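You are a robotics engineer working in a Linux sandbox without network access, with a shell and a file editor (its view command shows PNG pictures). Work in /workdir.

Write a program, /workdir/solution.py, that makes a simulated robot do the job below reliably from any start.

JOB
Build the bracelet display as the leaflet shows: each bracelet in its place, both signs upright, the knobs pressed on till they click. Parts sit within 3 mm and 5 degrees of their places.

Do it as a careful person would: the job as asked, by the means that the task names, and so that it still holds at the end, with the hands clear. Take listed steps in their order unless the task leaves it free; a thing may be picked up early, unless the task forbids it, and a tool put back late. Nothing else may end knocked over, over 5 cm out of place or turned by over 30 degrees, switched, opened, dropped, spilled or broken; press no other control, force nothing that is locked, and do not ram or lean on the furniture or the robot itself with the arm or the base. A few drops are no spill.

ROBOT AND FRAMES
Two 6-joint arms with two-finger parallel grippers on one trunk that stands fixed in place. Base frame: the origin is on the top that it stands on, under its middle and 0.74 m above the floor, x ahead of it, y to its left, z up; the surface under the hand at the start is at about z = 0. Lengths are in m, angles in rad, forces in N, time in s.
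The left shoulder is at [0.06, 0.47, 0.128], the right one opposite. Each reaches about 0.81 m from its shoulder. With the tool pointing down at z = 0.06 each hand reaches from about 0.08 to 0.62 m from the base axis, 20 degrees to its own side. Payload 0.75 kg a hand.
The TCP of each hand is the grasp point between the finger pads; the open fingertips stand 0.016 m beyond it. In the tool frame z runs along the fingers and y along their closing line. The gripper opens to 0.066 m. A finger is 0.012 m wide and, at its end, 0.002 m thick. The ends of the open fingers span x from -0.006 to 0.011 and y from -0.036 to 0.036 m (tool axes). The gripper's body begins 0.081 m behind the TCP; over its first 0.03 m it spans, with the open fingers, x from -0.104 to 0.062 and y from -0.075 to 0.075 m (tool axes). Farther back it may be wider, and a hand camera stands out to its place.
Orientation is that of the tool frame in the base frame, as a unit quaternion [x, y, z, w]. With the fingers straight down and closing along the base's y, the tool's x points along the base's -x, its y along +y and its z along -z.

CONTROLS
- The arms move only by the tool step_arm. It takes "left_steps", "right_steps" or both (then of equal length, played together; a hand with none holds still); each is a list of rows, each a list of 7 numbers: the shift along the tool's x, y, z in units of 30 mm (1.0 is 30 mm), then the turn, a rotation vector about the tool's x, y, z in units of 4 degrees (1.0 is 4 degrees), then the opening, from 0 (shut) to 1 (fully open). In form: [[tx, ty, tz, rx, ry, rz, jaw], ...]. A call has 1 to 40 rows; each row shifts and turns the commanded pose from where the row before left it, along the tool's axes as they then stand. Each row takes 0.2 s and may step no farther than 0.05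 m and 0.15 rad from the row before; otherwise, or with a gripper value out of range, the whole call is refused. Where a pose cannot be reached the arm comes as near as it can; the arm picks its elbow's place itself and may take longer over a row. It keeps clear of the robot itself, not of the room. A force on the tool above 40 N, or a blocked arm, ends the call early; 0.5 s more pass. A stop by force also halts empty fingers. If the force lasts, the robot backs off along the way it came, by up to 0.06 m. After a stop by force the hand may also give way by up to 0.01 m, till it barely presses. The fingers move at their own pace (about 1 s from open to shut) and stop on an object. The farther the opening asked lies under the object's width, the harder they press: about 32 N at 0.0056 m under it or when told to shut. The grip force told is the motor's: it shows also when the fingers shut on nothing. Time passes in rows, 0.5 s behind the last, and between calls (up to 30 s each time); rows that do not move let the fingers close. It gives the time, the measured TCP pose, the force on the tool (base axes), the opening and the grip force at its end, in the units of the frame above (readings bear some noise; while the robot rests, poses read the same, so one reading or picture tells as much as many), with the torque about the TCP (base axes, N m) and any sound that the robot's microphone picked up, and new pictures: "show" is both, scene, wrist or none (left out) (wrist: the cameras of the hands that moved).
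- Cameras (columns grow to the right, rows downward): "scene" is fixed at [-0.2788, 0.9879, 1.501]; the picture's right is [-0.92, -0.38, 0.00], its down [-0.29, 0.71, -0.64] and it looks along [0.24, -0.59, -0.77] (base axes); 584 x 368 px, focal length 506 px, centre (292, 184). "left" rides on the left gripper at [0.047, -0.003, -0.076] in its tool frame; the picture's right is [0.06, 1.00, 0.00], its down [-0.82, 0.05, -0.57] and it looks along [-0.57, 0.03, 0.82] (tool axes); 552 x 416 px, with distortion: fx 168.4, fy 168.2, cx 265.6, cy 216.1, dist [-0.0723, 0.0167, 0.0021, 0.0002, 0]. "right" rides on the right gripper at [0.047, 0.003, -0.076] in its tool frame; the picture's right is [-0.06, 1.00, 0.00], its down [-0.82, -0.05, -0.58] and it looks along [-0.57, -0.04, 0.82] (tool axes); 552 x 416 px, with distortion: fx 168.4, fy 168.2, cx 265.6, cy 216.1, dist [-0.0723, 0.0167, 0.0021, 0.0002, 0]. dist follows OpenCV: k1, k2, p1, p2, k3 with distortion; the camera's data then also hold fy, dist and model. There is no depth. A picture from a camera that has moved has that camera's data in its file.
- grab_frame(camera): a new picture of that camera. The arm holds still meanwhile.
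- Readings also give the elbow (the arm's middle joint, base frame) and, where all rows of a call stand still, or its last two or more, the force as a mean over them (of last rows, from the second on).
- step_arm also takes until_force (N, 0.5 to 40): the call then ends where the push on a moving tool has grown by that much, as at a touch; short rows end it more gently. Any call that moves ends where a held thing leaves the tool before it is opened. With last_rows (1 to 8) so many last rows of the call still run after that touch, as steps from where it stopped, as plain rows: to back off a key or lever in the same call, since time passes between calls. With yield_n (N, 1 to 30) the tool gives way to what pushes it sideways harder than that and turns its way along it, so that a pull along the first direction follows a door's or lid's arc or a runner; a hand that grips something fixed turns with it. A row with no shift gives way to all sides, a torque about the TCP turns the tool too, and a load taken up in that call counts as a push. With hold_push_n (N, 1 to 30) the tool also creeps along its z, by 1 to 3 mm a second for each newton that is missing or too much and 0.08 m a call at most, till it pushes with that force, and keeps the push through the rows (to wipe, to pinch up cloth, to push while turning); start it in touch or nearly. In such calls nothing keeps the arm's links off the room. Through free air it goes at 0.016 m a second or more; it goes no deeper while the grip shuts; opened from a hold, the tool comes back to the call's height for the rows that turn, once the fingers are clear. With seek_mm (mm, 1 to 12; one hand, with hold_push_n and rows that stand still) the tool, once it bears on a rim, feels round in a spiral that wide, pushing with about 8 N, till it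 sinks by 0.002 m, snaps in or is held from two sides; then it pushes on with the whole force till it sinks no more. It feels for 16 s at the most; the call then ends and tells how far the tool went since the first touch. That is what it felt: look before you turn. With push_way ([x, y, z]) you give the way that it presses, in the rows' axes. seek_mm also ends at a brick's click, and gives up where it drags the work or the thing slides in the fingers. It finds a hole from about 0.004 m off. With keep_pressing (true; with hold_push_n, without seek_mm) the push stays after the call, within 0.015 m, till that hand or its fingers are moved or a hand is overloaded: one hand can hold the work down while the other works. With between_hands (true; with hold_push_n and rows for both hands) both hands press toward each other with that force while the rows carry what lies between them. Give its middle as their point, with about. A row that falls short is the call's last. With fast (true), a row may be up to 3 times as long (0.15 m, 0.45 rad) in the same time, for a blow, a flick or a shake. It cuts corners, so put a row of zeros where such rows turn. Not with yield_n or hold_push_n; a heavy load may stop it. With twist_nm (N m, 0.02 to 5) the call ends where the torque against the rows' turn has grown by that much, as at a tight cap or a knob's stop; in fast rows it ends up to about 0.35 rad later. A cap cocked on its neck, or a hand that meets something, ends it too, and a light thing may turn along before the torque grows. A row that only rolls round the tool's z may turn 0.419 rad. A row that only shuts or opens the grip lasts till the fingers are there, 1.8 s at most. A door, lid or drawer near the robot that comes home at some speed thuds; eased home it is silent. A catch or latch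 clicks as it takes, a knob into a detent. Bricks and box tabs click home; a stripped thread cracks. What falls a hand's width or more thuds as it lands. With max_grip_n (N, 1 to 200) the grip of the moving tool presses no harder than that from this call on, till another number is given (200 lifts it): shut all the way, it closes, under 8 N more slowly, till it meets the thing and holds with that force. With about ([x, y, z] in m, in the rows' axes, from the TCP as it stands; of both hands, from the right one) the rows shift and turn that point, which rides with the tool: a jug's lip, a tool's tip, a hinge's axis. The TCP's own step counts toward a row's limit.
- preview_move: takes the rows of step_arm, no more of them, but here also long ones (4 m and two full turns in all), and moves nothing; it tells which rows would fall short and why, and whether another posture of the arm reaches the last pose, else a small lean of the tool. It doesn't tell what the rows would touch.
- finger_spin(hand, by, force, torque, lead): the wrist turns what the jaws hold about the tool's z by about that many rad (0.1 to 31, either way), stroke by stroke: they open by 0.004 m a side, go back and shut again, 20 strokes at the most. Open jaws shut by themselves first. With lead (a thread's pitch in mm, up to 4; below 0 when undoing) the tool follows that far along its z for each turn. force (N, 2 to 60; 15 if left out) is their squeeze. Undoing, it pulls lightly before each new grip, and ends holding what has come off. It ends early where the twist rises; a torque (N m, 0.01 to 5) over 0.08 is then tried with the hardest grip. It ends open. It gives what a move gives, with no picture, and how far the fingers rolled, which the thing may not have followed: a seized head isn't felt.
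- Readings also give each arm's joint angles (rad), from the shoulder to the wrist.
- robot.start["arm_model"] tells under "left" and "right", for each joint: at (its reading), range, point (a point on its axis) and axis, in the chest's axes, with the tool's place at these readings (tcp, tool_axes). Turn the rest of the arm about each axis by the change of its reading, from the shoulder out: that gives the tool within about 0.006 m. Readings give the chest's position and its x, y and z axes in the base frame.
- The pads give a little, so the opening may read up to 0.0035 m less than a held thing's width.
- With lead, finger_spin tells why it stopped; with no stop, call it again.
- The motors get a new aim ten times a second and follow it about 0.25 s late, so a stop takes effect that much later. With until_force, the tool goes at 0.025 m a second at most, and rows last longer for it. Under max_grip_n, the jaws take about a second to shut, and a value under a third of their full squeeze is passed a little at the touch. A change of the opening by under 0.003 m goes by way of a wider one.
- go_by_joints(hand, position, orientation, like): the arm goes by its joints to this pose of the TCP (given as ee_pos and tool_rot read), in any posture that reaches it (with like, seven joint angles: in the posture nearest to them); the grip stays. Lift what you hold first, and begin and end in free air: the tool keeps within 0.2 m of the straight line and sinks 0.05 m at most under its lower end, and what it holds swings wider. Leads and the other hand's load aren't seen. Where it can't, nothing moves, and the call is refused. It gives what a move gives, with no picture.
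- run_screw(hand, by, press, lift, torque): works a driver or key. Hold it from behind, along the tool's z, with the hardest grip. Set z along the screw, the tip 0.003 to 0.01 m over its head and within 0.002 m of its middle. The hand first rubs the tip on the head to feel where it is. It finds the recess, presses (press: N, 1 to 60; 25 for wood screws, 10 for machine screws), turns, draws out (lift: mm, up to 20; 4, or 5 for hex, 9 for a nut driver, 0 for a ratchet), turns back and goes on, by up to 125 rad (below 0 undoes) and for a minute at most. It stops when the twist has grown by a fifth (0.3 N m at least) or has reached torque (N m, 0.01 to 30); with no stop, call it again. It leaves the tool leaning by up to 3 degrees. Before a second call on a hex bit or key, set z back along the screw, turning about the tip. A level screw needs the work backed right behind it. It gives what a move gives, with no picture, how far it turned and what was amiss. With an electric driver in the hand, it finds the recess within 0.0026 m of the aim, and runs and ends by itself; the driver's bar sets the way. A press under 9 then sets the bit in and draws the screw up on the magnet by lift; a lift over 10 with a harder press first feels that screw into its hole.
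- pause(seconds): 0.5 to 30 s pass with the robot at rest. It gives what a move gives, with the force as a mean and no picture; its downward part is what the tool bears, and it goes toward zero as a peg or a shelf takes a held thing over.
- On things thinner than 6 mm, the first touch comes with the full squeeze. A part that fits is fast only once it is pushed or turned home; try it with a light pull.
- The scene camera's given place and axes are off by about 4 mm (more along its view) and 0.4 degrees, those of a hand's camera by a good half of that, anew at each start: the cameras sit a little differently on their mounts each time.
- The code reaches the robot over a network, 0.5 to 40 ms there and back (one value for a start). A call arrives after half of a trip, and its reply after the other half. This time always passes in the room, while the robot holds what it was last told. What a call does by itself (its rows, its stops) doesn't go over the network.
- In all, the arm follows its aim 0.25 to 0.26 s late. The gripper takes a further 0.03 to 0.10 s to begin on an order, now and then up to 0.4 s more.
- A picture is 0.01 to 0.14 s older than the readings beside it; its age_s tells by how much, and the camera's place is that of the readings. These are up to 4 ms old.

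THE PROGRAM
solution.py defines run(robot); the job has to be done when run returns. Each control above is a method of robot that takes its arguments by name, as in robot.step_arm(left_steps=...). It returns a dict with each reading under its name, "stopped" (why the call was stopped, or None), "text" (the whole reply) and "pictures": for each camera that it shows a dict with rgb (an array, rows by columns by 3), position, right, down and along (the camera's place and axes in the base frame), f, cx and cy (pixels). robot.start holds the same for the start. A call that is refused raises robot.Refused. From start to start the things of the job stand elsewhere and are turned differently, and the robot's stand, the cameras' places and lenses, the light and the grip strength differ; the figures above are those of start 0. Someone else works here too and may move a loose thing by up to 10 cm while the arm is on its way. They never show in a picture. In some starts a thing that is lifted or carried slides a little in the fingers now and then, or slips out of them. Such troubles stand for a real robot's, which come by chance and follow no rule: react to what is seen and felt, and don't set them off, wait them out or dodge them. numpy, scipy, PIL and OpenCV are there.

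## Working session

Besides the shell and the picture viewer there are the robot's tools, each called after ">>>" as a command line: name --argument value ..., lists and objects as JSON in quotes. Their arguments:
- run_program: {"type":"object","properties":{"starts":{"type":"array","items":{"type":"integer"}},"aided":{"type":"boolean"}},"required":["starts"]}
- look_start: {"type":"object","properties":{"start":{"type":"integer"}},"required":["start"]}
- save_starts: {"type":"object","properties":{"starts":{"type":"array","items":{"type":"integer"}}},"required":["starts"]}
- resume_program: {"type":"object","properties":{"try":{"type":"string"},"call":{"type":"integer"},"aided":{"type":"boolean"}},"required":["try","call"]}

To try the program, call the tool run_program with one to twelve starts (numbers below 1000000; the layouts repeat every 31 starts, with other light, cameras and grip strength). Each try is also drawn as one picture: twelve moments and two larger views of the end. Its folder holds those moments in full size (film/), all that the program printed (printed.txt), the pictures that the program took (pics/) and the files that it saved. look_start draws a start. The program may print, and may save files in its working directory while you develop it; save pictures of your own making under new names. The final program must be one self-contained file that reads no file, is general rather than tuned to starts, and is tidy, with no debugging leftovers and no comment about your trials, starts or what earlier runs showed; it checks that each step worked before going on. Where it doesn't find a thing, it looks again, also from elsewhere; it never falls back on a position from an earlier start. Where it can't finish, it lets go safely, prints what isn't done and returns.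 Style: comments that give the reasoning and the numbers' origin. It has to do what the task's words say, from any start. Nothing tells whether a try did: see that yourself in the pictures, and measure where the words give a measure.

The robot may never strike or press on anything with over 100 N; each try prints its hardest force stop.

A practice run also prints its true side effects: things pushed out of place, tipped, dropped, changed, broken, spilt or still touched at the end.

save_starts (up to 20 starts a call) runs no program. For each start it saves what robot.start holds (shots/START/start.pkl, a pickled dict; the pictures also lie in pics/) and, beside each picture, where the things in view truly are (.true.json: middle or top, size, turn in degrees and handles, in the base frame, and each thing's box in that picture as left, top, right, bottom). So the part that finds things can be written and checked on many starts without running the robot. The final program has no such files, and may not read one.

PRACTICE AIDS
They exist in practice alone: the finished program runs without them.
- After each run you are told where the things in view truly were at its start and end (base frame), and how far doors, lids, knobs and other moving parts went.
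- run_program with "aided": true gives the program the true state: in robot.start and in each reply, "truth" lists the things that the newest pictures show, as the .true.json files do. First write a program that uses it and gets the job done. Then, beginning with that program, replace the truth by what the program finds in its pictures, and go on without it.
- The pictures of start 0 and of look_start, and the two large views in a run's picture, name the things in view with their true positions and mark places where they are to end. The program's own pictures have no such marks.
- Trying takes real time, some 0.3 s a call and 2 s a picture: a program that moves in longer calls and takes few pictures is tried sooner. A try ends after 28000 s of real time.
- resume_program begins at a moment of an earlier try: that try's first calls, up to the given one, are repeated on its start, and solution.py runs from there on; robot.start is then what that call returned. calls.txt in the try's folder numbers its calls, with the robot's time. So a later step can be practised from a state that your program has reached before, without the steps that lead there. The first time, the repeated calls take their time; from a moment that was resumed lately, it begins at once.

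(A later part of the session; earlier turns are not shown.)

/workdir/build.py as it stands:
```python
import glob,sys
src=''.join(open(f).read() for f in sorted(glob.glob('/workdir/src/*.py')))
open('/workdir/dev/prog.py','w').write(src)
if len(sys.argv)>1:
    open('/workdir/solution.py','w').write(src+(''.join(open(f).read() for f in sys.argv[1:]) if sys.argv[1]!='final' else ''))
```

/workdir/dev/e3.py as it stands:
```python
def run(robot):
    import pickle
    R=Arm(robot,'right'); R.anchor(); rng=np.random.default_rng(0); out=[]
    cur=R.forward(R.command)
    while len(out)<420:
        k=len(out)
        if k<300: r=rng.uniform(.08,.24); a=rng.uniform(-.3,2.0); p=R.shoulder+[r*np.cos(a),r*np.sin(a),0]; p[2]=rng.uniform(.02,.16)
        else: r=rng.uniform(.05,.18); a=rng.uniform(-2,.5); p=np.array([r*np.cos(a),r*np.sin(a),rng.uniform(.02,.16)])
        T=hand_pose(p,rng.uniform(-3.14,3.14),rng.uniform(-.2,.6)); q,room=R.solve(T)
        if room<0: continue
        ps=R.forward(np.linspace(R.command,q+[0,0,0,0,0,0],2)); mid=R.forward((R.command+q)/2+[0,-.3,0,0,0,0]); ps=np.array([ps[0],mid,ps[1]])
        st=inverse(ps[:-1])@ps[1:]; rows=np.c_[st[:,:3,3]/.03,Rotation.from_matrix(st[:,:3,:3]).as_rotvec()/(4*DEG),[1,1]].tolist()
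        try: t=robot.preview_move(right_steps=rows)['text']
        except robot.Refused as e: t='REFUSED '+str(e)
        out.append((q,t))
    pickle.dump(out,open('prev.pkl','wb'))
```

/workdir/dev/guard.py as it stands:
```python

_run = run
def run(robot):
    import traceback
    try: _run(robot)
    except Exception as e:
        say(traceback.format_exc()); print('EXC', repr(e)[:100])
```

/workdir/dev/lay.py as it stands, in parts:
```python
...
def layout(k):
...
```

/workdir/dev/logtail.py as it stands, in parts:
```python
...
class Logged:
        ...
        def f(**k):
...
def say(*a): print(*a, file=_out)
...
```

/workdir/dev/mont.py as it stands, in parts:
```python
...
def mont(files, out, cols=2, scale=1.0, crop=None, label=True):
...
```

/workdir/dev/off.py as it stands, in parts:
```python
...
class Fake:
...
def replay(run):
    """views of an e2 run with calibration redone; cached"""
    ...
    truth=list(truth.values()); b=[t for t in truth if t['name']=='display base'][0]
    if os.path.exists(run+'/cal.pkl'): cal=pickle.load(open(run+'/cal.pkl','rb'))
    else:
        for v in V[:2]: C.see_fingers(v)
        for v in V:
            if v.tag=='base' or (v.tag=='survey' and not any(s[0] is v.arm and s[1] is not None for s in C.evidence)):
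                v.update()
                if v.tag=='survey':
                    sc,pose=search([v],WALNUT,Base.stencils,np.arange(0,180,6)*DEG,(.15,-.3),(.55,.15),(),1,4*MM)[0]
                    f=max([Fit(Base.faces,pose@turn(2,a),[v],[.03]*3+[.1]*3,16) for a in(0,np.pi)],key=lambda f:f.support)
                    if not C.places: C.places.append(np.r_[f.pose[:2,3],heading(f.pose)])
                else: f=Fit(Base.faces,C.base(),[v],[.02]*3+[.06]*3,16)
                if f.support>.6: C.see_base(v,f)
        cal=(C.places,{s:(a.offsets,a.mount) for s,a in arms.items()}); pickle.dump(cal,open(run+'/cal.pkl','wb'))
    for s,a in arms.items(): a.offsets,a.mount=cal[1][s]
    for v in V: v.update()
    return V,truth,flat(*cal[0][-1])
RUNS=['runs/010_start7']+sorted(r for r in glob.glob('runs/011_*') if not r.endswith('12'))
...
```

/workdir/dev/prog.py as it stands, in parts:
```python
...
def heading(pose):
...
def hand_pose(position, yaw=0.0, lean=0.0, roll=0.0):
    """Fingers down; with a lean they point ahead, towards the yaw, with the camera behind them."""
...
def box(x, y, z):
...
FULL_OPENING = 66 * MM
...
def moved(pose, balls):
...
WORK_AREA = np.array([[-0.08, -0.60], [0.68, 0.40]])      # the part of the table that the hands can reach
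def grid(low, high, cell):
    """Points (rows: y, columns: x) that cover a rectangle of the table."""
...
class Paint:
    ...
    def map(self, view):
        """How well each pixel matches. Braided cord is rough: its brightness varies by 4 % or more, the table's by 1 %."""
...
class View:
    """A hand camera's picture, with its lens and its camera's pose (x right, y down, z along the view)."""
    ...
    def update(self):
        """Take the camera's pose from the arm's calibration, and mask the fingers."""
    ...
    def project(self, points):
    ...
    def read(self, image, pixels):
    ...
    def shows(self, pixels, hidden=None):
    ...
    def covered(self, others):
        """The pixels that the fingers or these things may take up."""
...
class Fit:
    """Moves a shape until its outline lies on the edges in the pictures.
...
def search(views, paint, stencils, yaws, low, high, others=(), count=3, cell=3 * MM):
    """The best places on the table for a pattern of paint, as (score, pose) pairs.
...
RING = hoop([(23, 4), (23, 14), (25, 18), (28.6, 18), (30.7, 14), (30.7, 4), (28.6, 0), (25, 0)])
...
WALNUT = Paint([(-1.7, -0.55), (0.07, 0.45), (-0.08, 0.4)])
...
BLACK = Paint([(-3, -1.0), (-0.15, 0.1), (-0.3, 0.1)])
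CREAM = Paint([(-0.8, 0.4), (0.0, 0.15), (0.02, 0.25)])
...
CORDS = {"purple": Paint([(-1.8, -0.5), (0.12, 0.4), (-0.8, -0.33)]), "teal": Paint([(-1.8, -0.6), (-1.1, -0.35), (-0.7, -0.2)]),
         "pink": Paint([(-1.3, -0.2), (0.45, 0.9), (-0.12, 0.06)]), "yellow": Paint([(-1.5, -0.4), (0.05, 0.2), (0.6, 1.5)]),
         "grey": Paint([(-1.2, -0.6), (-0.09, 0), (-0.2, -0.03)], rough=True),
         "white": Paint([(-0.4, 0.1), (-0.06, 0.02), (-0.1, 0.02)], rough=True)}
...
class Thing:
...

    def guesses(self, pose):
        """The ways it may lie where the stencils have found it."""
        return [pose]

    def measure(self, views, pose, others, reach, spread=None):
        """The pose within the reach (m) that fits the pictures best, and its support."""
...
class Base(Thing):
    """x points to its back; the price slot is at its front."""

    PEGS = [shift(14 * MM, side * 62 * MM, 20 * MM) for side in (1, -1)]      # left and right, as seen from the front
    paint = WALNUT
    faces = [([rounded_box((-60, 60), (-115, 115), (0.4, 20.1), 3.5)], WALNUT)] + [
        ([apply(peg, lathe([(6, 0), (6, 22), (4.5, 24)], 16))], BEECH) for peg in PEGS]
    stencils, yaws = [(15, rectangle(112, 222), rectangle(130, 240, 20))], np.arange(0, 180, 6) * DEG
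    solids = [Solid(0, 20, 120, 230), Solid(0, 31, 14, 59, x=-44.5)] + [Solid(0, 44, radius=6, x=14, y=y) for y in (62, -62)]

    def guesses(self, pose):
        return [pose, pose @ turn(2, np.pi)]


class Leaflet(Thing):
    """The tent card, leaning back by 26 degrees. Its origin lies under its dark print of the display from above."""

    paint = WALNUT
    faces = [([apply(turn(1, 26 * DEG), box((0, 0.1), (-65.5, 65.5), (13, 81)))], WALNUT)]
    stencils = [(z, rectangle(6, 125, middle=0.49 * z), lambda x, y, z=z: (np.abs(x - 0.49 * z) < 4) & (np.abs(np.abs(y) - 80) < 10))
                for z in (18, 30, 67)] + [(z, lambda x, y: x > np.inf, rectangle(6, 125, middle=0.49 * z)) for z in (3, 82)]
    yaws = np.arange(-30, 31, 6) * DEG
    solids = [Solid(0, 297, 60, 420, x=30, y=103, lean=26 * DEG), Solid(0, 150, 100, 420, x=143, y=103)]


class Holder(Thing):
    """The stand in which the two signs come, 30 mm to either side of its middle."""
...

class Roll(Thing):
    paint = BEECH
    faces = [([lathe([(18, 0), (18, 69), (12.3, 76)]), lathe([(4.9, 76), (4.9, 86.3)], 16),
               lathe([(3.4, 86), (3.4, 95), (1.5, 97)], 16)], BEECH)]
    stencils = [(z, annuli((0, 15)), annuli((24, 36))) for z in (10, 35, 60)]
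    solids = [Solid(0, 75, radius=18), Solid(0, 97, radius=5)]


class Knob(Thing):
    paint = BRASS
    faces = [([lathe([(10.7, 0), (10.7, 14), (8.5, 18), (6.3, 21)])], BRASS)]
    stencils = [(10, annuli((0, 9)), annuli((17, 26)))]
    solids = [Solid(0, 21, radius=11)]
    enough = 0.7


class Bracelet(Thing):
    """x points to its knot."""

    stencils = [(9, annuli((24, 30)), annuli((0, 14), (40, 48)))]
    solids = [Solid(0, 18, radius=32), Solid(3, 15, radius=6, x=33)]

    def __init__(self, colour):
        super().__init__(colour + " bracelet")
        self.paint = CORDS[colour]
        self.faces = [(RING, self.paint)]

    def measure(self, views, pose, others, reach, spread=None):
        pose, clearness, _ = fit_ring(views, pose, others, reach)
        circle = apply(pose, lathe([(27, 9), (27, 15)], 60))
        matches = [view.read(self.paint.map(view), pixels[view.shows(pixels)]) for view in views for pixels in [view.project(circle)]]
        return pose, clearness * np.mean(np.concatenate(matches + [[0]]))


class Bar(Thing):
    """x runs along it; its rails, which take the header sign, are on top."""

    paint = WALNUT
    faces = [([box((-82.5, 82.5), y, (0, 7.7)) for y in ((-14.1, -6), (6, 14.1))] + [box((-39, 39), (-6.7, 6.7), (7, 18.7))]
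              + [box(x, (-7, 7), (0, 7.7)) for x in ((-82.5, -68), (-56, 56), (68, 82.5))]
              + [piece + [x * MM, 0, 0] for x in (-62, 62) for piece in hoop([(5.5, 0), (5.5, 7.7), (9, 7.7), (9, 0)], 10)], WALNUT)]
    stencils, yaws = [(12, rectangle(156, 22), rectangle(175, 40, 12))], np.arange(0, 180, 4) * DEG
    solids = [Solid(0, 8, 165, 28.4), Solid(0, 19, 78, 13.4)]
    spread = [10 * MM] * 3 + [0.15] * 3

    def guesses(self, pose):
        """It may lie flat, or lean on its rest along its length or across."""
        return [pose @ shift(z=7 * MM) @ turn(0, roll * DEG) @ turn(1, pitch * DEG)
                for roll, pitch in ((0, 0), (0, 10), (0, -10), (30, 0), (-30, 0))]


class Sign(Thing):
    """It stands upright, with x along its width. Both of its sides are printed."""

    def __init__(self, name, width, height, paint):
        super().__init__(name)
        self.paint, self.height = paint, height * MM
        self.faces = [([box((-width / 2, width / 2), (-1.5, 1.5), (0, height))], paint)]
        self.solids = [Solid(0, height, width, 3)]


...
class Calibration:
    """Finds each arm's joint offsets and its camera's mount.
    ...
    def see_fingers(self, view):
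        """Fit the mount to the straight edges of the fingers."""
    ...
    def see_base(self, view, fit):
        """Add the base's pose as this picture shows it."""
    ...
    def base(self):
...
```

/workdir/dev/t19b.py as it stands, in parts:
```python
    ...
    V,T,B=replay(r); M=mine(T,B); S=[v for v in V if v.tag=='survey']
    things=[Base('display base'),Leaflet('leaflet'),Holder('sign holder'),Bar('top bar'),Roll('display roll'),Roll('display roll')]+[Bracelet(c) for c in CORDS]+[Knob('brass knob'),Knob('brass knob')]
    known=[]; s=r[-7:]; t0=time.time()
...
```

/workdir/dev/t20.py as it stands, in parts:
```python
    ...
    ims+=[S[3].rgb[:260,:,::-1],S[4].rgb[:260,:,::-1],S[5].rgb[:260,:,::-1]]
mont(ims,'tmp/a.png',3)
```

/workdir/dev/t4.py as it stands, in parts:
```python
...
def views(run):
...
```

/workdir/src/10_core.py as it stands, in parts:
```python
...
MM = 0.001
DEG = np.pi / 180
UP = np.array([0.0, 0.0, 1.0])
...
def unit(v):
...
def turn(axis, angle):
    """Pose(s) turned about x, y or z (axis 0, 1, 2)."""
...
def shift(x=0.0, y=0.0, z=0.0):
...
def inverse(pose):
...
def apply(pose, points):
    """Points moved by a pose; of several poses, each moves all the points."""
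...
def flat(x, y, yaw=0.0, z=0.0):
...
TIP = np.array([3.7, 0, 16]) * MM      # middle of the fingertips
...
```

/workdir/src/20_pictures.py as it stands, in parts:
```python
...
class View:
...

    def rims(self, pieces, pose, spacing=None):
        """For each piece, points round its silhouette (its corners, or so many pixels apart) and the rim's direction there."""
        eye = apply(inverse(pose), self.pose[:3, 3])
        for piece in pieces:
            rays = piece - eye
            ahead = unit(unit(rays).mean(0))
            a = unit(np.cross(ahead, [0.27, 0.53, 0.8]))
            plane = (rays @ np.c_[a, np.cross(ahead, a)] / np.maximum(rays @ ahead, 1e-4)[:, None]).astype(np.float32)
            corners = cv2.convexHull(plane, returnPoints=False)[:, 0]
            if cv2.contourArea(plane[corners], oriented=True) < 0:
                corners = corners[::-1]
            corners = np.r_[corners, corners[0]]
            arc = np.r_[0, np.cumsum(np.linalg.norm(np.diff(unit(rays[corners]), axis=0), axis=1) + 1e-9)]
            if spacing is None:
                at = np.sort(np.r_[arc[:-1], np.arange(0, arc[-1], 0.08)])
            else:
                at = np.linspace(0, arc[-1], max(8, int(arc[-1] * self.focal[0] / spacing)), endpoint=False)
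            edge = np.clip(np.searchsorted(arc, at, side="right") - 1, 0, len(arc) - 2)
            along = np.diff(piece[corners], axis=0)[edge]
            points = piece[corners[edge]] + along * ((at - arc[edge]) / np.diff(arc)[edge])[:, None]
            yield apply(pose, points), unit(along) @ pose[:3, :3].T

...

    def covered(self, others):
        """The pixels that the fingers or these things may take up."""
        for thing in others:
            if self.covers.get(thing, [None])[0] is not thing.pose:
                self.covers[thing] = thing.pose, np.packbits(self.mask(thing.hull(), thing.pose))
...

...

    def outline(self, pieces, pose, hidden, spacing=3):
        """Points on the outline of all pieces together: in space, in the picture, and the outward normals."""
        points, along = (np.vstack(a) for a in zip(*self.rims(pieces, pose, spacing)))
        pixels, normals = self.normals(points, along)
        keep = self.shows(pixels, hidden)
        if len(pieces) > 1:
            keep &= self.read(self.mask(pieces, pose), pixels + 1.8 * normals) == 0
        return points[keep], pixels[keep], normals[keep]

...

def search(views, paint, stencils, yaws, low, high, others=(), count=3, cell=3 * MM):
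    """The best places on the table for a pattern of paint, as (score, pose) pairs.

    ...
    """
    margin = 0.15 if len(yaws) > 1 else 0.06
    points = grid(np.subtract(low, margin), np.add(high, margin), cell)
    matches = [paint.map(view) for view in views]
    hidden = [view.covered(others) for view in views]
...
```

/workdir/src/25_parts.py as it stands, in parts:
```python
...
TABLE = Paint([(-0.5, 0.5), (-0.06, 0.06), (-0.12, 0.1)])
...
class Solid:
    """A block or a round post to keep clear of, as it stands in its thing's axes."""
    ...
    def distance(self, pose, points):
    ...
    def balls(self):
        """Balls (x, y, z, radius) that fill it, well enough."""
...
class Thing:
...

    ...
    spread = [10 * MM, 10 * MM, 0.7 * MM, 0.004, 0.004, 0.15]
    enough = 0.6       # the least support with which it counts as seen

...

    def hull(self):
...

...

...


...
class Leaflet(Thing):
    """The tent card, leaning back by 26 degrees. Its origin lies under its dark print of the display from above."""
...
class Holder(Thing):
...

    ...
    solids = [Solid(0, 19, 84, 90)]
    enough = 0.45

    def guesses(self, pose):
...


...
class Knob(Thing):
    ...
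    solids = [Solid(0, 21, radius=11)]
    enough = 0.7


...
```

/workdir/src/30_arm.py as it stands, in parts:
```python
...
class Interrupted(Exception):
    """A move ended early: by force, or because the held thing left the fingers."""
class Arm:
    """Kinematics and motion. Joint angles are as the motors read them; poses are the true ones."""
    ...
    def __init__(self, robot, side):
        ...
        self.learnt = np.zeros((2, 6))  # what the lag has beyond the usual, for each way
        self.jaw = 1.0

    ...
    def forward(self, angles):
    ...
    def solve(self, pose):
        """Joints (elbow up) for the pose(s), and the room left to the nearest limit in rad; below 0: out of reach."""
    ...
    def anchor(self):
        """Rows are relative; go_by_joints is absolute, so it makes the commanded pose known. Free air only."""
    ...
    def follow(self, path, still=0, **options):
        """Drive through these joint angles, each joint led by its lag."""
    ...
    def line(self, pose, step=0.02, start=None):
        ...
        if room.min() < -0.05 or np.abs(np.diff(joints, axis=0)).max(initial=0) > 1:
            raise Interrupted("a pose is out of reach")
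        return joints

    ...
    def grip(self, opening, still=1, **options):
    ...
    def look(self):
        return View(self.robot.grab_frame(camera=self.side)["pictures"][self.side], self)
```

```bash
cd /workdir
cat > src/50_world.py <<'E'


# ------------------------------------------------------------------ keeping clear

class World:
    """The things that have been found, the clutter that is left over, and ways for the arms between them."""

    MARGIN = 25 * MM      # a hand under way strays from its path by up to half of this
    # The trunk, and the foot of an arm: sizes at which preview_move begins to refuse.
    TRUNK = [Solid(0, 50, radius=55), Solid(0, 100, radius=35), Solid(0, 900, radius=25, x=-5)]
    FOOT = [Solid(0, 92, radius=108), Solid(0, 160, radius=60)]

    def __init__(self, arms):
        self.arms, self.things, self.clutter = arms, [], None

    def known(self, *but):
        return [thing for thing in self.things if thing.pose is not None and thing not in but]

    def carve(self, views):
        """Clutter is the space up to 6 cm high which no picture shows to be bare table or a known thing."""
        table = grid(*WORK_AREA, 0.01).reshape(-1, 3)
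        points = np.vstack([table + z * UP for z in np.arange(0.005, 0.06, 0.01)])
        free, seen = np.zeros((2, len(points)), bool)
        for view in views:
            pixels = view.project(points)
            shown = view.shows(pixels)
            strange = cv2.erode(np.uint8(TABLE.map(view) < 0.3) & (view.covered(self.known()) == 0), np.ones((3, 3), np.uint8))
            free |= shown & (view.read(strange, pixels) == 0)
            seen |= shown
        standing = np.logical_and.accumulate((seen & ~free).reshape(-1, len(table))).ravel()
        self.clutter = cKDTree(np.vstack([points[standing], [0, 0, -1]]))

    def gaps(self, arm, joints, opening, load=None, but=()):
        """For each posture, the distance that the arm keeps from each obstacle."""
        hand, forearm, upper = arm.balls(joints, opening, load)
        both = np.concatenate([hand, forearm], -2)
        low, high = both[..., :2].reshape(-1, 2).min(0), both[..., :2].reshape(-1, 2).max(0)

        def to_solids(solids, pose, balls=both):
            return np.min([(solid.distance(pose, balls[..., :3]) - balls[..., 3]).min(-1) for solid in solids], 0)

        def to_balls(others, balls):
            return (np.linalg.norm(balls[..., None, :3] - others[..., None, :, :3], axis=-1) - balls[..., None, 3] - others[..., None, :, 3]).min((-1, -2))

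        def doubtful(gap):
            """What is only surmised is avoided, but bars the way only from 4 cm deep on."""
            return 5 * MM + np.where(gap > 0, gap, gap / 8)

        other, = (a for a in self.arms if a is not arm)
        gaps = [to_solids(self.TRUNK, np.eye(4)), to_solids(self.FOOT, shift(*arm.shoulder[:2]), hand), to_balls(upper[..., 1:, :], hand) - 0.02,
                to_balls(np.vstack(other.balls(other.joints, other.opening))[::3], both[..., ::2, :]) - 0.04]
        for thing in self.known(*but):
            if isinstance(thing, Leaflet):      # other cards may stand in a row with it
                wall = -apply(inverse(thing.pose @ turn(1, Leaflet.LEAN)), both[..., :3])[..., 0] - both[..., 3]
                gaps += [to_solids(thing.solids, thing.pose), doubtful(np.maximum(wall.clip(-0.01), both[..., 2] - 0.3).min(-1))]
            elif np.linalg.norm(thing.pose[:2, 3] - thing.pose[:2, 3].clip(low, high)) < 0.2:
                gaps.append(to_solids(thing.solids, thing.pose))
        if self.clutter is not None:
            gaps.append(doubtful((self.clutter.query(hand[..., :3], distance_upper_bound=0.08)[0].clip(0, 1) - hand[..., 3] - 5 * MM).min(-1)))
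        return np.stack(gaps + [(hand[..., 2] - hand[..., 3]).min(-1)], -1)

    def cost(self, arm, poses, opening, but=()):
        """How ill each tool pose suits the arm: 0 with room all round, infinite out of reach or in a collision."""
        joints, room = arm.solve(poses)
        cost = np.full(room.shape, np.inf)
        if (room > 0).any():
            gaps = self.gaps(arm, joints[room > 0], opening, but=but)
            crowding = (np.maximum(1 - gaps / self.MARGIN, 0) ** 2).sum(-1)
            cost[room > 0] = np.where(gaps.min(-1) > 0, 4 * crowding + np.maximum(1 - room[room > 0] / 0.3, 0) ** 2, np.inf)
        return cost

    def route(self, arm, goal, load=None, but=()):
        """Joint angles to pass through: straight if that is clear, else with both ends raised, and drawn in if need be."""
        def raised(joints, height, inwards):
            tool = arm.tool(joints)
            for back in np.arange(inwards, 0.2, 0.02):
                found, room = arm.solve(shift(*(height * UP - back * unit(tool[:3, 3] - arm.shoulder) * [1, 1, 0])) @ tool)
                if room > -0.05 and np.abs(found - joints).max() < 1.5:
                    return found
            return joints

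        best, best_lack = None, np.inf
        ways = [(0, 0)] + [(height, inwards) for inwards in (0, 0.06, 0.12) for height in (0.04, 0.08, 0.13, 0.19)]
        for height, inwards in ways:
            corners = [arm.joints] + [raised(end, height, inwards) for end in (arm.joints, goal) if height] + [goal]
            path = np.vstack([np.linspace(a, b, int(np.abs(b - a) @ [25, 25, 20, 10, 10, 6]) + 2) for a, b in zip(corners, corners[1:])])
            gaps = self.gaps(arm, path, arm.opening, load, but)
            # Near its ends the way may be as narrow as they are.
            tips = arm.tool(path)[:, :3, 3]
            wanted = np.minimum(*(gaps[end] + 0.3 * np.linalg.norm(tips - tips[end], axis=1)[:, None] for end in (0, -1)))
            lack = (np.minimum(wanted, self.MARGIN) - gaps).max()
            if lack < best_lack - 1 * MM:
                best, best_lack = corners[1:], lack
            if lack < 3 * MM:
                break
        if best_lack > 18 * MM:
            raise Interrupted("no clear way")
        return best

    def free_spots(self, thing):
        """Places on the table at which the thing could be put down, with the room that each leaves round it."""
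        spots = grid((0.1, -0.36), (0.5, 0.22), 0.02).reshape(-1, 3) + 8 * MM * UP
        fixed = [(solid, shift(*arm.shoulder[:2])) for arm in self.arms for solid in self.FOOT] + [(self.TRUNK[0], np.eye(4))]
        solids = fixed + [(solid, other.pose) for other in self.known(thing) for solid in other.solids]
        room = np.min([solid.distance(pose, spots) for solid, pose in solids] + [self.clutter.query(spots)[0]], 0)
        return spots[:, :2], room - np.linalg.norm(np.vstack(thing.hull())[:, :2], axis=1).max()


# ------------------------------------------------------------------ choosing arm and grasp

YAWS = np.arange(24) * 15 * DEG
LEANS = np.array([-12, 0, 12, 24, 36]) * DEG


class Move:
    """One carry: the arm takes the thing with this grasp (the tool in the thing's axes) and sets it down at the goal."""

    def __init__(self, cost, arm, grasp, goal, final):
        self.cost, self.arm, self.grasp, self.goal, self.final = cost, arm, grasp, goal, final


def grasps(part):
    return flat(0, 0, YAWS[:, None], part.grip_height) @ turn(1, np.pi - LEANS) @ shift(*-TIP)


def plan(world, part, goal):
    """The next move towards the goal. If no arm can make it in one, the part is first put down where the rest is easy."""
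    def costs(arm, pose, rise, opening):
        tools = pose @ grasps(part)
        return (world.cost(arm, tools, opening, [part]) + sum(world.cost(arm, shift(z=share * rise) @ tools, opening, [part]) for share in (0.5, 1)) / 2
                + part.dislike(YAWS[:, None], LEANS) * 0)

    def carry(take, put, turns):
        """The cheapest grasp, and turn (in steps of YAWS) with which to put the part down."""
        total = np.array([take + np.roll(put, -k, 0) + dislike for k in turns])
        k, i, j = np.unravel_index(total.argmin(), total.shape)
        return total[k, i, j], grasps(part)[i, j], turn(2, YAWS[turns[k]])

    dislike = part.dislike(YAWS[:, None], LEANS)
    takes = {arm: costs(arm, part.pose, part.rise, part.opening) + part.failed.get(arm, 0) for arm in world.arms}
    puts = {arm: costs(arm, goal, part.rise_at(goal), part.opening) for arm in world.arms}
    moves = []
    for arm in world.arms:
        cost, grasp, turned = carry(takes[arm], puts[arm], part.turns)
        moves.append(Move(cost, arm, grasp, goal @ turned, True))
    return moves
E
```

```text
(no output)
```

```bash
cd /workdir; python3 - <<'E'
s=open('src/50_world.py').read()
s=s[:s.index('def plan(')]+'''def plan(world, part, goal):
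    """The next move towards the goal. If no arm can well make it in one, the part is first put down where the rest is easy."""
    def costs(arm, pose, rise):
        tools = pose @ grasps(part)
        return sum(weight * world.cost(arm, shift(z=share * rise) @ tools, part.opening, [part]) for share, weight in ((0, 1), (0.5, 0.3), (1, 0.3)))

    def carry(take, put, turn_steps):
        """The cheapest grasp where the part is turned by so many steps of YAWS, and its cost."""
        total = take + np.roll(put, -turn_steps, 0) + dislike
        return total.min(), np.unravel_index(total.argmin(), total.shape)

    dislike = part.dislike(YAWS[:, None], LEANS)
    takes = {arm: costs(arm, part.pose, part.rise) + part.failed.get(arm, 0) for arm in world.arms}
    puts = {arm: costs(arm, goal, part.depth + 20 * MM) for arm in world.arms}
    moves = [Move(cost, arm, index, goal @ turn(2, YAWS[k]), True)
             for arm in world.arms for k in part.turns for cost, index in [carry(takes[arm], puts[arm], k)]]
    if part.stands and min(move.cost for move in moves) > min(map(np.min, takes.values())) + min(map(np.min, puts.values())) + 3:
        for spot in world.free_spots(part):
            there = {arm: costs(arm, flat(*spot), part.rise) for arm in world.arms}
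            for k in range(len(YAWS)):
                rest = min(carry(np.roll(there[arm], -k, 0), puts[arm], j)[0] for arm in world.arms for j in part.turns)
                moves += [Move(cost + rest + 2.5, arm, index, flat(*spot, YAWS[k]), False)
                          for arm in world.arms for cost, index in [carry(takes[arm], there[arm], k)]]
    move = min(moves, key=lambda move: move.cost)
    if move.cost == np.inf:
        raise Interrupted("no grasp is in reach and clear")
    move.grasp = grasps(part)[move.index]
    return move
'''
s=s.replace('''    def __init__(self, cost, arm, grasp, goal, final):
        self.cost, self.arm, self.grasp, self.goal, self.final = cost, arm, grasp, goal, final
''','''    def __init__(self, cost, arm, index, goal, final):
        self.cost, self.arm, self.index, self.goal, self.final = cost, arm, index, goal, final
        self.grasp = None
''')
s=s.replace('''    def free_spots(self, thing):
        """Places on the table at which the thing could be put down, with the room that each leaves round it."""''','''    def free_spots(self, thing, count=10):
        """Places on the table with room for the thing, above all those between the arms."""''')
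s=s.replace('''        return spots[:, :2], room - np.linalg.norm(np.vstack(thing.hull())[:, :2], axis=1).max()
''','''        room -= np.linalg.norm(np.vstack(thing.hull())[:, :2], axis=1).max()
        merit = np.where(room > 10 * MM, np.minimum(room, 0.05) - 0.15 * np.abs(spots[:, 1]), -np.inf)
        for _ in range(count):
            if merit.max() > -np.inf:
                spot = spots[merit.argmax()]
                merit[np.linalg.norm(spots - spot, axis=1) < 0.07] = -np.inf
                yield spot[:2]
''')
s=s.replace("(np.maximum(1 - gaps / self.MARGIN, 0) ** 2).sum(-1)","(np.maximum(1 - gaps[:, :-1] / self.MARGIN, 0) ** 2).sum(-1)")
s=s.replace('"""For each posture, the distance that the arm keeps from each obstacle."""','"""For each posture, the distance that the arm keeps from each obstacle; the last is the table."""')
open('src/50_world.py','w').write(s)

s=open('src/25_parts.py').read()
s=s.replace('''    paint = WALNUT
    faces = [([apply(turn(1, 26 * DEG)''','''    LEAN = 26 * DEG
    paint = WALNUT
    faces = [([apply(turn(1, LEAN)''').replace("lean=26 * DEG","lean=LEAN").replace("The tent card, leaning back by 26 degrees.","The tent card, which leans back.")
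s=s.replace('''class Roll(Thing):
''','''class Part(Thing):
    """A thing that is to be mounted. place: its pose in the base's axes. depth: how far it goes down into or over what takes it."""

    stands = True                   # whether it can be put down on the table
    turns = range(24)               # by which steps of 15 degrees it may be turned in its place
    play = [3 * MM, 0.4 * MM, 3 * MM, 0.02, 0.1, 0.02]      # how it may shift and turn in the fingers (tool axes)

    def __init__(self, name, place, depth):
        super().__init__(name)
        self.place, self.depth, self.mounted, self.failed = place, depth * MM, False, {}

    @property
    def rise(self):
        """How far above the grasp the fingertips pass 25 mm over it."""
        return np.vstack(self.hull())[:, 2].max() + 25 * MM - self.grip_height

    def dislike(self, yaw, lean):
        return 0 * yaw + (lean / 0.6) ** 2


class Roll(Part):
    grip_height, width, opening = 50 * MM, 36 * MM, 58 * MM
''')
s=s.replace('''Solid(0, 97, radius=5)]
''','''Solid(0, 97, radius=5)]

    def dislike(self, yaw, lean):
        """Leaning, the camera sees past it to the peg."""
        return 0 * yaw + ((lean - 0.4) / 0.4) ** 2
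''')
s=s.replace('''class Knob(Thing):
''','''class Knob(Part):
    grip_height, width, opening = 5 * MM, 22 * MM, 40 * MM
''')
s=s.replace('''class Bracelet(Thing):
    """x points to its knot."""

''','''class Bracelet(Part):
    """x points to its knot."""

    grip_height, width, opening, turns = 5 * MM, 62 * MM, FULL_OPENING, [0]
''')
s=s.replace('''    def __init__(self, colour):
        super().__init__(colour + " bracelet")
        self.paint = CORDS[colour]
        self.faces = [(RING, self.paint)]
''','''    def __init__(self, colour, peg, layer, knot):
        super().__init__(colour + " bracelet", peg @ flat(0, 0, (180 + knot) * DEG, 18 * MM * layer), 97 - 18 * layer)
        self.paint = CORDS[colour]
        self.faces = [(RING, self.paint)]

    def dislike(self, yaw, lean):
        """The fingers must not close on the knot."""
        return np.where(np.abs(np.cos(yaw)) > 0.65, (lean / 0.6) ** 2 + 0.5 * np.sin(yaw) ** 2, np.inf)
''')
s=s.replace('''class Bar(Thing):
    """x runs along it; its rails, which take the header sign, are on top."""

''','''class Bar(Part):
    """x runs along it. It is held by the rails on its top, so that the fingers stay clear of whatever it lies on."""

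    grip_height, width, opening, turns = 10.5 * MM, 13.4 * MM, 30 * MM, [0, 12]
''')
s=s.replace('''    def guesses(self, pose):
        """It may lie flat''','''    def dislike(self, yaw, lean):
        return np.where(np.abs(np.sin(yaw)) < 0.1, (lean / 0.3) ** 2, np.inf)

    def guesses(self, pose):
        """It may lie flat''')
s=s[:s.index('class Sign(')]+'''class Sign(Part):
    """It stands upright, with x along its width. Both of its sides are printed."""

    width, opening, turns, stands = 3 * MM, 18 * MM, [0, 12], False
    spread = [3 * MM, 3 * MM, 0.7 * MM, 0.05, 0.004, 0.05]

    def __init__(self, name, place, length, height, paint):
        super().__init__(name, place, 11)
        self.paint, self.grip_height = paint, (height - 18) * MM
        self.faces = [([box((-length / 2, length / 2), (-1.5, 1.5), (0, height))], paint)]
        self.solids = [Solid(0, height, length, 3)]

    def dislike(self, yaw, lean):
        return np.where(np.abs(np.sin(yaw)) < 0.1, (lean / 0.6) ** 2, np.inf)


def parts_in_order():
    """The leaflet's steps 2 to 8. Its knots point to the front, turned by so many degrees to the right."""
    left, right = Base.PEGS
    bar = flat(14 * MM, 0, np.pi / 2, 96 * MM)
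    return ([Roll("display roll", peg, 24) for peg in Base.PEGS]
            + [Bracelet("purple", left, 0, 25), Bracelet("teal", right, 0, -25), Bracelet("pink", left, 1, 0),
               Bracelet("yellow", right, 1, 0), Bracelet("white", left, 2, -25), Bracelet("grey", right, 2, 25)]
            + [Bar("top bar", bar, 21)] + [Knob("brass knob", peg @ shift(z=84 * MM), 13) for peg in Base.PEGS]
            + [Sign("price sign", flat(-44.5 * MM, 0, np.pi / 2, 20 * MM), 50, 40, CREAM),
               Sign("header sign", bar @ shift(z=8 * MM), 70, 50, BLACK)])
'''
open('src/25_parts.py','w').write(s)
E
cat > src/60_eyes.py <<'E'


# ------------------------------------------------------------------ finding the things

class Eyes:
    """Looks with the hand cameras, and keeps the world up to date."""

    SURVEY = [(0.34, 0), (0.17, 0), (0.47, 12)]      # x and lean of the hand, 0.24 m up: together they show the arm's half of the table

    def __init__(self, robot):
        self.robot = robot
        self.arms = [Arm(robot, "right"), Arm(robot, "left")]
        self.world, self.calibration = World(self.arms), Calibration(self.arms)
        self.base, self.holder, self.parts = Base("base"), Holder("sign holder"), parts_in_order()
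        self.world.things = [self.base, Leaflet("leaflet"), self.holder] + self.parts
        self.views = []

    def travel(self, arm, pose, part=None, held=None):
        """Through free air to the pose; the other arm makes way first."""
        joints, room = arm.solve(pose)
        if room < -0.05:
            raise Interrupted("a pose is out of reach")
        load = None if part is None else moved(held, np.vstack([solid.balls() for solid in part.solids]))
        arm.anchor()
        arm.follow(self.world.route(arm, joints, load, [part]), still=1)
        arm.parked = False

    def clear_way(self, arm):
        for other in self.arms:
            if other is not arm and not other.parked:
                self.travel(other, hand_pose([0.26, 0.45 * np.sign(other.shoulder[1]), 0.26]))
                other.parked = True

    def vantage(self, arm, point, bearing, lean, spin, distances):
        """The best pose near this one from which the camera looks at the point. The bearing counts from the shoulder's."""
        bearing += np.arctan2(*(point - arm.shoulder)[1::-1])
        off, distance = (a.ravel() for a in np.meshgrid([0, 10, -10, 20, -20], distances))
        poses = (flat(*point[:2], bearing, point[2]) @ turn(1, np.pi - lean - off * DEG) @ turn(2, spin)
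                 @ shift(-40 * MM, 0, 76 * MM - distance))      # the camera sits 76 mm behind the TCP, and 47 mm aside
        costs = self.world.cost(arm, poses, arm.opening) + np.abs(off) / 40 + 10 * distance
        costs[apply(poses, TIP)[:, 2] < 0.115] = np.inf      # above the tallest loose part, wherever that is
        return poses[costs.argmin()] if costs.min() < 5.5 else None

    def find(self, thing, views, low=WORK_AREA[0], high=WORK_AREA[1]):
        """Search the pictures for a thing on the table."""
        others = self.world.known(thing)
        places = search(views, thing.paint, thing.stencils, thing.yaws, low, high, others)
        found = []
        for score, place in places:
            near = [view for view in views if view.shows(view.project(place[:3, 3] + 0.01 * UP))]
            near = sorted(near, key=lambda view: np.linalg.norm(view.pose[:3, 3] - place[:3, 3]))[:3]
            if near and score > max(0.3, 0.7 * places[0][0]):
                found += [(support + 0.3 * score, pose) for guess in thing.guesses(place)
                          for pose, support in [thing.measure(near, guess, others, 12 * MM)] if support > thing.enough]
        thing.pose = max(found, key=lambda item: item[0])[1] if found else None
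        if thing is self.holder and found:
            for sign in self.parts[-2:]:
                if sign.pose is None:
                    sign.pose = thing.pose @ Holder.SLOTS[sign.name]
        return bool(found)

    def calibrate(self, arm, view):
        """Use this picture of the base to calibrate the arm."""
        guesses = [self.base.pose]
        if not any(entry[0] is arm and entry[1] is not None for entry in self.calibration.evidence):
            guesses = [guess for _, place in search([view], WALNUT, Base.stencils, Base.yaws, *WORK_AREA, count=2, cell=4 * MM)
                       for guess in self.base.guesses(place)]
        fit = max((Fit(Base.faces, guess, [view], [0.03] * 3 + [0.1] * 3, 16) for guess in guesses), key=lambda fit: fit.support)
        say('cal', arm.side, '%.2f' % fit.support, fit.shown)
        if fit.support < 0.7:
            return False
        if not self.calibration.places:
            self.calibration.places.append(np.r_[fit.pose[:2, 3], heading(fit.pose)])
        self.calibration.see_base(view, fit)
        self.base.pose = self.calibration.base()
        return True

    def survey(self, arm, aside=0.0):
        self.clear_way(arm)
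        arm.grip(FULL_OPENING)
        for x, lean in self.SURVEY:
            self.travel(arm, hand_pose([x, (-0.29 if arm.side == "right" else 0.16) + aside, 0.24], 0, lean * DEG))
            self.views.append(arm.look())
            yield self.views[-1]

    def begin(self):
        for arm in self.arms:
            self.calibration.see_fingers(View(self.robot.start["pictures"][arm.side], arm))
        for arm in self.arms:
            seen = False
            for view in self.survey(arm):
                seen = seen or self.calibrate(arm, view)
            leaflet = self.world.things[1]
            if leaflet.pose is None:
                for view in self.views:
                    view.update()
                self.find(leaflet, self.views)
            side = np.sign(arm.shoulder[1])
            for bearing, lean, spin in ((30, 30, -70), (0, 20, 0), (-30, 30, 70), (0, 10, 140 * side), (0, 45, 0)):
                pose = self.vantage(arm, self.base.pose[:3, 3] + 0.02 * UP, bearing * DEG, lean * DEG, spin * DEG, [0.22, 0.25, 0.28, 0.31])
                if pose is not None:
                    self.travel(arm, pose)
                    self.calibrate(arm, arm.look())
        for view in self.views:
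            view.update()
        for thing in sorted(self.world.things[1:], key=lambda thing: isinstance(thing, (Bracelet, Knob))):
            if not isinstance(thing, Sign):
                self.find(thing, self.views)
        self.world.carve(self.views)
E
sed -i 's/        self.jaw = 1.0/        self.jaw, self.parked = 1.0, False/' src/30_arm.py
python3 build.py
cat > dev/t22.py <<'E'
from off import *
import prog; prog.say=print
ims=[]
for r in RUNS:
    V,T,B=replay(r); S=[v for v in V if v.tag=='survey']; t0=time.time()
    e=Eyes(Fake(load(r)[0][2])); e.arms[:]=[S[0].arm,S[-1].arm]; e.base.pose=B
    for a in e.arms: a.joints=a.solve(hand_pose([0.26,0.45*np.sign(a.shoulder[1]),0.26]))[0]
    for th in sorted(e.world.things[1:],key=lambda t:isinstance(t,(Bracelet,Knob))):
        if not isinstance(th,Sign): e.find(th,S)
    e.world.carve(S); t1=time.time(); s=r[-7:]
    im=np.full((380,500,3),255,np.uint8); f=lambda p:np.int32(np.c_[(.4-p[:,1])*500,(.68-p[:,0])*500])
    for p,z in zip(f(e.world.clutter.data),e.world.clutter.data[:,2]): cv2.circle(im,tuple(map(int,p)),2,(int(255-z*4000),int(255-z*4000),255),-1)
    for th in e.world.known():
        for h in th.hull(): cv2.polylines(im,[cv2.convexHull(f(apply(th.pose,h)))],True,(0,0,0))
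    for two in (e.parts[:2],e.parts[9:11]):
        if (two[0].pose[1,3]>two[1].pose[1,3])!=((B@two[0].place)[1,3]>(B@two[1].place)[1,3]): two[0].pose,two[1].pose=two[1].pose,two[0].pose
    for p in e.parts:
        s+=' | '+p.name[:4]
        try:
            for k in range(3):
                m=plan(e.world,p,B@p.place); s+=f' {m.arm.side[0]}{LEANS[m.index[1]]/DEG:.0f}:{m.cost:.1f}'; p.pose=m.goal
                if m.final: break
                cv2.circle(im,tuple(map(int,f(m.goal[None,:3,3])[0])),5,(0,160,0),1)
        except Interrupted as x: s+=' '+str(x); p.pose=B@p.place
    print(s,f'{t1-t0:.0f}s {time.time()-t1:.0f}s'); ims.append(im)
mont(ims,'tmp/a.png',4,.8)
E
python3 dev/t22.py
```

```text
_start7 | disp l24:0.0 | disp r24:0.0 | purp r24:4.5 | teal r24:4.5 | pink r-12:4.0 | yell l0:6.4 r-12:3.9 | whit l24:4.2 | grey r0:3.7 | top  r0:0.0 | bras r24:3.6 | bras l0:5.6 r0:3.1 | pric r0:7.3 | head r0:0.1 33s 9s
start10 | disp r24:0.0 | disp l36:0.3 | purp r36:7.8 | teal r24:4.4 | pink r-12:3.9 | yell l36:5.1 | whit l-12:4.0 | grey r-12:4.0 | top  r0:0.0 | bras l24:3.8 | bras l36:4.8 | pric r0:6.9 | head r0:0.2 34s 4s
start17 | disp l24:0.0 | disp r24:0.0 | purp r24:4.6 | teal r24:6.3 | pink r-12:8.6 | yell r12:4.2 | whit l-12:3.8 | grey r0:3.7 | top  r0:0.0 | bras l-12:3.2 | bras r0:3.1 | pric r0:6.9 | head r0:0.1 34s 4s
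start22 | disp l24:0.0 | disp r24:0.0 | purp r24:4.5 | teal r24:4.4 | pink r-12:3.9 | yell l-12:9.6 r-12:3.9 | whit l-12:3.9 | grey r0:3.7 | top  l36:7.3 | bras l-12:3.4 | bras r24:7.8 | pric r0:6.9 | head r0:0.1 37s 8sTraceback (most recent call last):
  File "/workdir/dev/t22.py", line 16, in <module>
    if (two[0].pose[1,3]>two[1].pose[1,3])!=((B@two[0].place)[1,3]>(B@two[1].place)[1,3]): two[0].pose,two[1].pose=two[1].pose,two[0].pose
                         ~~~~~~~~~~~^^^^^
TypeError: 'NoneType' object is not subscriptable
```

```bash
cd /workdir; python3 - <<'E'
s=open('src/50_world.py').read()
s=s.replace('''    def gaps(self, arm, joints, opening, load=None, but=()):
        """For each posture, the distance that the arm keeps from each obstacle; the last is the table."""''','''    def gaps(self, arm, joints, opening, load=None, but=(), at_work=False):
        """For each posture, the distance that the arm keeps from each obstacle; the last is the table.

        At work the fingers move slowly and are meant to come close, so their distances count up to fourfold.
        """''')
s=s.replace('''        def to_solids(solids, pose, balls=both):
            return np.min([(solid.distance(pose, balls[..., :3]) - balls[..., 3]).min(-1) for solid in solids], 0)
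''','''        weights = np.ones(both.shape[-2])
        if at_work:
            weights[:12] = [4, 3, 2.5, 2, 2, 1.5] * 2

        def to_solids(solids, pose, balls=both):
            return np.min([((solid.distance(pose, balls[..., :3]) - balls[..., 3]) * weights[:balls.shape[-2]]).min(-1) for solid in solids], 0)
''')
s=s.replace("gaps = self.gaps(arm, joints[room > 0], opening, but=but)","gaps = self.gaps(arm, joints[room > 0], opening, None, but, True)")
s=s.replace('''            gaps.append(doubtful((self.clutter.query(hand[..., :3], distance_upper_bound=0.08)[0].clip(0, 1) - hand[..., 3] - 5 * MM).min(-1)))''','''            distances = self.clutter.query(hand[..., :3], distance_upper_bound=0.08)[0].clip(0, 1) - hand[..., 3] - 5 * MM
            gaps.append(doubtful(np.maximum(distances, distances * weights[:hand.shape[-2]]).min(-1)))''')
open('src/50_world.py','w').write(s)
s=open('src/25_parts.py').read()
s=s.replace("    enough = 0.7\n","").replace("    enough = 0.45\n","").replace("enough = 0.6 ","enough = 0.5 ")
open('src/25_parts.py','w').write(s)
E
python3 build.py; sed -i 's/^for r in RUNS:/for r in RUNS[3:]:/' dev/t22.py; python3 -m cProfile -s tottime dev/t22.py | cut -c1-330 | head -22 | grep -v '^$'
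```

```text
start22 | disp l24:0.0 | disp r24:0.0 | purp r24:1.7 | teal r24:1.7 | pink r12:0.3 | yell l-12:5.7 r0:0.2 | whit l-12:0.3 | grey r0:0.1 | top  l36:5.9 | bras l-12:0.3 | bras r24:4.4 | pric r0:3.9 | head r0:0.0 39s 9s
start27 | disp r24:0.0 | disp l24:0.0 | purp r24:1.7 | teal l24:1.8 | pink r0:0.2 | yell l36:6.4 | whit l24:0.8 | grey r-12:0.5 | top  r0:0.0 | bras r0:0.1 | bras l0:0.1 | pric no grasp is in reach and clear | head r0:0.0 39s 4s
_start3 | disp l24:0.0 | disp r24:0.0 | purp r24:2.0 | teal r24:1.8 | pink r0:0.2 | yell l0:2.8 r0:0.3 | whit r0:0.2 | grey r0:0.1 | top  r0:0.0 | bras r0:0.1 | bras r0:0.0 | pric no grasp is in reach and clear | head r0:0.0 37s 9s
start30 | disp l24:0.0 | disp r24:0.0 | purp r-12:5.5 r24:1.7 | teal r24:1.7 | pink r12:0.3 | yell r36:2.6 | whit l-12:0.5 | grey r0:4.7 | top  r0:0.0 | bras l24:0.5 | bras r-12:0.1 | pric r0:3.9 | head r0:0.0 46s 7s
         18134129 function calls (18117917 primitive calls) in 196.670 seconds
   Ordered by: internal time
   ncalls  tottime  percall  cumtime  percall filename:lineno(function)
     2113   36.970    0.017   36.970    0.017 {filter2D}
    27872   17.290    0.001   18.888    0.001 prog.py:203(project)
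   365213   14.217    0.000   14.217    0.000 {method 'reduce' of 'numpy.ufunc' objects}
    41301    9.837    0.000   55.566    0.001 prog.py:224(rims)
    22278    8.714    0.000   14.537    0.001 prog.py:476(distance)
       52    6.588    0.127   81.613    1.569 prog.py:342(search)
    71204    6.114    0.000    6.890    0.000 prog.py:47(apply)
   137615    6.090    0.000    7.962    0.000 _index_tricks_impl.py:344(__getitem__)
    62308    6.074    0.000    7.088    0.000 _methods.py:98(_clip)
   245819    5.093    0.000   11.750    0.000 _linalg.py:2623(norm)
    76312    4.520    0.000   13.647    0.000 numeric.py:1556(cross)
     2138    4.221    0.002    4.221    0.002 prog.py:198(colour)
   508716    3.757    0.000    5.451    0.000 numeric.py:1420(normalize_axis_tuple)
```

View /workdir/tmp/a.png

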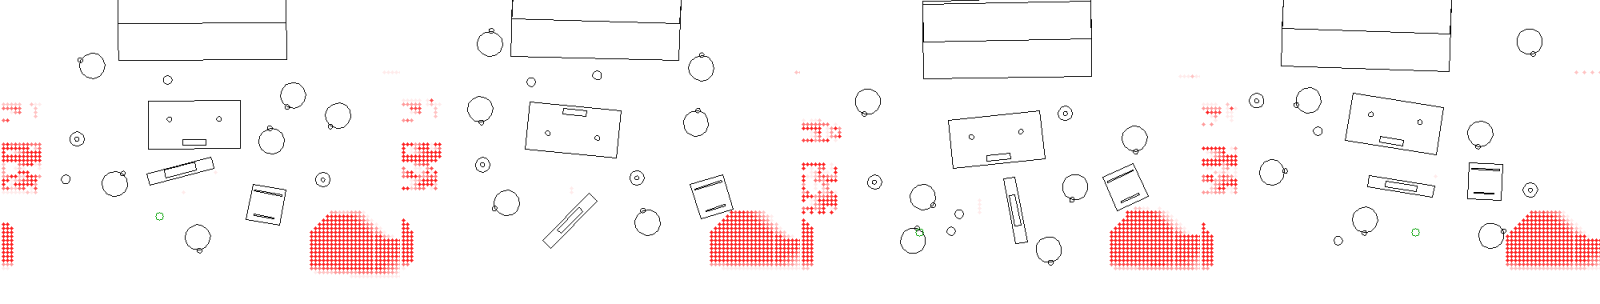

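```bash
cd /workdir; python3 - <<'E'
s=open('src/20_pictures.py').read()
a=s.index('    def rims('); b=s.index('    def covered(')
s=s[:a]+'''    def rims(self, pieces, pose, spacing):
        """For each piece, points round its silhouette, so many pixels apart, and the rim's direction there."""
        eye = apply(inverse(pose), self.pose[:3, 3])
        for piece in pieces:
            rays = unit(piece - eye)
            x, y, z = ahead = unit(rays.sum(0))
            across = np.array([[-z, 0, x], [x * y, -x * x - z * z, y * z]])
            plane = np.float32(rays @ across.T / np.maximum(rays @ ahead, 1e-3)[:, None])
            corners = cv2.convexHull(plane, returnPoints=False)[:, 0]
            if cv2.contourArea(plane[corners], oriented=True) < 0:
                corners = corners[::-1]
            corners = np.append(corners, corners[0])
            arc = np.cumsum(np.append(0, np.linalg.norm(np.diff(rays[corners], axis=0), axis=1) + 1e-9))
            count = max(8, int(arc[-1] * self.focal[0] / spacing))
            at = (np.arange(count) + 0.5) * arc[-1] / count
            edge = np.searchsorted(arc, at) - 1
            along = np.diff(piece[corners], axis=0)[edge]
            points = piece[corners[edge]] + along * ((at - arc[edge]) / np.diff(arc)[edge])[:, None]
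            yield apply(pose, points), unit(along) @ pose[:3, :3].T

    def filled(self, rims):
        mask = np.zeros(self.rgb.shape[:2], np.uint8)
        points = np.vstack(rims)
        ends = np.cumsum([len(rim) for rim in rims])[:-1]
        ahead = (points - self.pose[:3, 3]) @ self.pose[:3, 2] > 0
        for polygon, shown in zip(np.split(np.rint(self.project(points) * 8).astype(np.int32), ends), np.split(ahead, ends)):
            if shown.any():
                cv2.fillPoly(mask, [polygon], 1, shift=3)
        return mask

    def mask(self, pieces, pose):
        return self.filled([points for points, _ in self.rims(pieces, pose, 1.5)])

'''+s[b:]
s=s.replace('''        points, along = (np.vstack(a) for a in zip(*self.rims(pieces, pose, spacing)))
        pixels, normals = self.normals(points, along)
        keep = self.shows(pixels, hidden)
        if len(pieces) > 1:
            keep &= self.read(self.mask(pieces, pose), pixels + 1.8 * normals) == 0
''','''        rims, along = zip(*self.rims(pieces, pose, 1))
        points = np.vstack(rims)[::3]
        pixels, normals = self.normals(points, np.vstack(along)[::3])
        keep = self.shows(pixels, hidden)
        if len(pieces) > 1:
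            keep &= self.read(self.filled(rims), pixels + 1.8 * normals) == 0
''').replace("def outline(self, pieces, pose, hidden, spacing=3):","def outline(self, pieces, pose, hidden):").replace('"""Points on the outline of all pieces together: in space','"""Points 3 pixels apart on the outline of all pieces together: in space')
s=s.replace('''def search(views, paint, stencils, yaws, low, high, others=(), count=3, cell=3 * MM):''','''def search(views, paint, stencils, yaws, low, high, others=(), count=3):''')
s=s.replace('''    margin = 0.15 if len(yaws) > 1 else 0.06
''','''    margin, cell = (0.15, 5 * MM) if len(yaws) > 1 else (0.051, 3 * MM)      # the small things are the round ones
''')
open('src/20_pictures.py','w').write(s)
s=open('src/60_eyes.py').read().replace(", count=2, cell=4 * MM)",", count=2)"); open('src/60_eyes.py','w').write(s)
E
sed -i 's/(),1,4\*MM/(),1/' dev/off.py; python3 build.py; sed -i 's/^for r in RUNS\[3:\]:/for r in RUNS[4:6]:/' dev/t22.py; python3 dev/t22.py
cat > dev/t23.py <<'E'
from off import *
from lay import layout
out=[]
for k in range(31):
    for t in layout(k):
        if t['name']=='price sign' and np.hypot(t['centre'][0]-.06,t['centre'][1]+.47)<.2: out.append((k,t['centre'][0],t['centre'][1],t['yaw']))
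for r in RUNS:
    V,T,B=replay(r); t=[t for t in T if t['name']=='price sign'][0]; out.append((int(r.split('start')[1]),t['centre'][0],t['centre'][1],t['yaw']))
out=sorted({o for o in out if np.hypot(o[1]-.06,o[2]+.47)<.2}); print(out)
open('dev/e3.py','w').write('SIGNS=%r\n'%out+'''
def run(robot):
    R=Arm(robot,'right'); L=Arm(robot,'left'); R.anchor(); W=World([R,L]); sg=parts_in_order()[-2]
    for k,x,y,yaw in SIGNS:
        s='%d r%.0f '%(k,np.hypot(x-.06,y+.47)*1e3)
        for i in (0,12):
            for j in range(5):
                T=flat(x,y,yaw*DEG,.01)@grasps(sg)[i,j]; q,room=R.solve(T)
                if room<0: s+=' x'; continue
                ps=np.array([R.forward(R.command),R.forward((R.command+q)/2+[0,-.3,0,0,0,0]),T])
                st=inverse(ps[:-1])@ps[1:]; rows=np.c_[st[:,:3,3]/.03,Rotation.from_matrix(st[:,:3,:3]).as_rotvec()/(4*DEG),[.3,.3]].tolist()
                t=robot.preview_move(right_steps=rows)['text']; g=W.gaps(R,q,.018)
                s+=' %s(%.0f,%.0f)'%('ok' if 'every' in t else 'NO',g[1]*1e3,g[2]*1e3)
            s+=' |'
        say(s)
''')
E
python3 dev/t23.py; python3 build.py dev/logtail.py dev/e3.py dev/guard.py
```

```text
start27 | disp r24:0.0 | disp l24:0.0 | purp r24:1.7 | teal l24:1.8 | pink r0:0.2 | yell l36:6.4 | whit l24:0.8 | grey r-12:0.9 | top  r0:0.0 | bras r0:0.1 | bras l0:0.1 | pric no grasp is in reach and clear | head r0:0.0 20s 4s
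_start3 | disp l24:0.0 | disp r24:0.0 | purp r24:2.0 | teal r24:1.8 | pink r0:0.2 | yell l0:2.8 r0:0.3 | whit r0:0.2 | grey r0:0.1 | top  r0:0.0 | bras r-12:0.1 | bras r0:0.0 | pric no grasp is in reach and clear | head r0:0.0 17s 7s
[(0, 0.156, -0.357, -115.0), (1, 0.142, -0.309, -113.0), (2, 0.212, -0.376, -102.0), (3, 0.185, -0.423, -66.0), (4, 0.238, -0.396, -79.0), (5, 0.174, -0.335, -99.0), (6, 0.143, -0.365, -82.0), (7, 0.181, -0.358, -95.0), (11, 0.185, -0.392, -100.0), (12, 0.201, -0.353, -96.0), (13, 0.203, -0.396, -70.0), (15, 0.181, -0.371, -84.0), (16, 0.233, -0.374, -79.0), (25, 0.202, -0.38, -107.0), (27, 0.164, -0.385, -72.0), (28, 0.125, -0.345, -120.0)]
```

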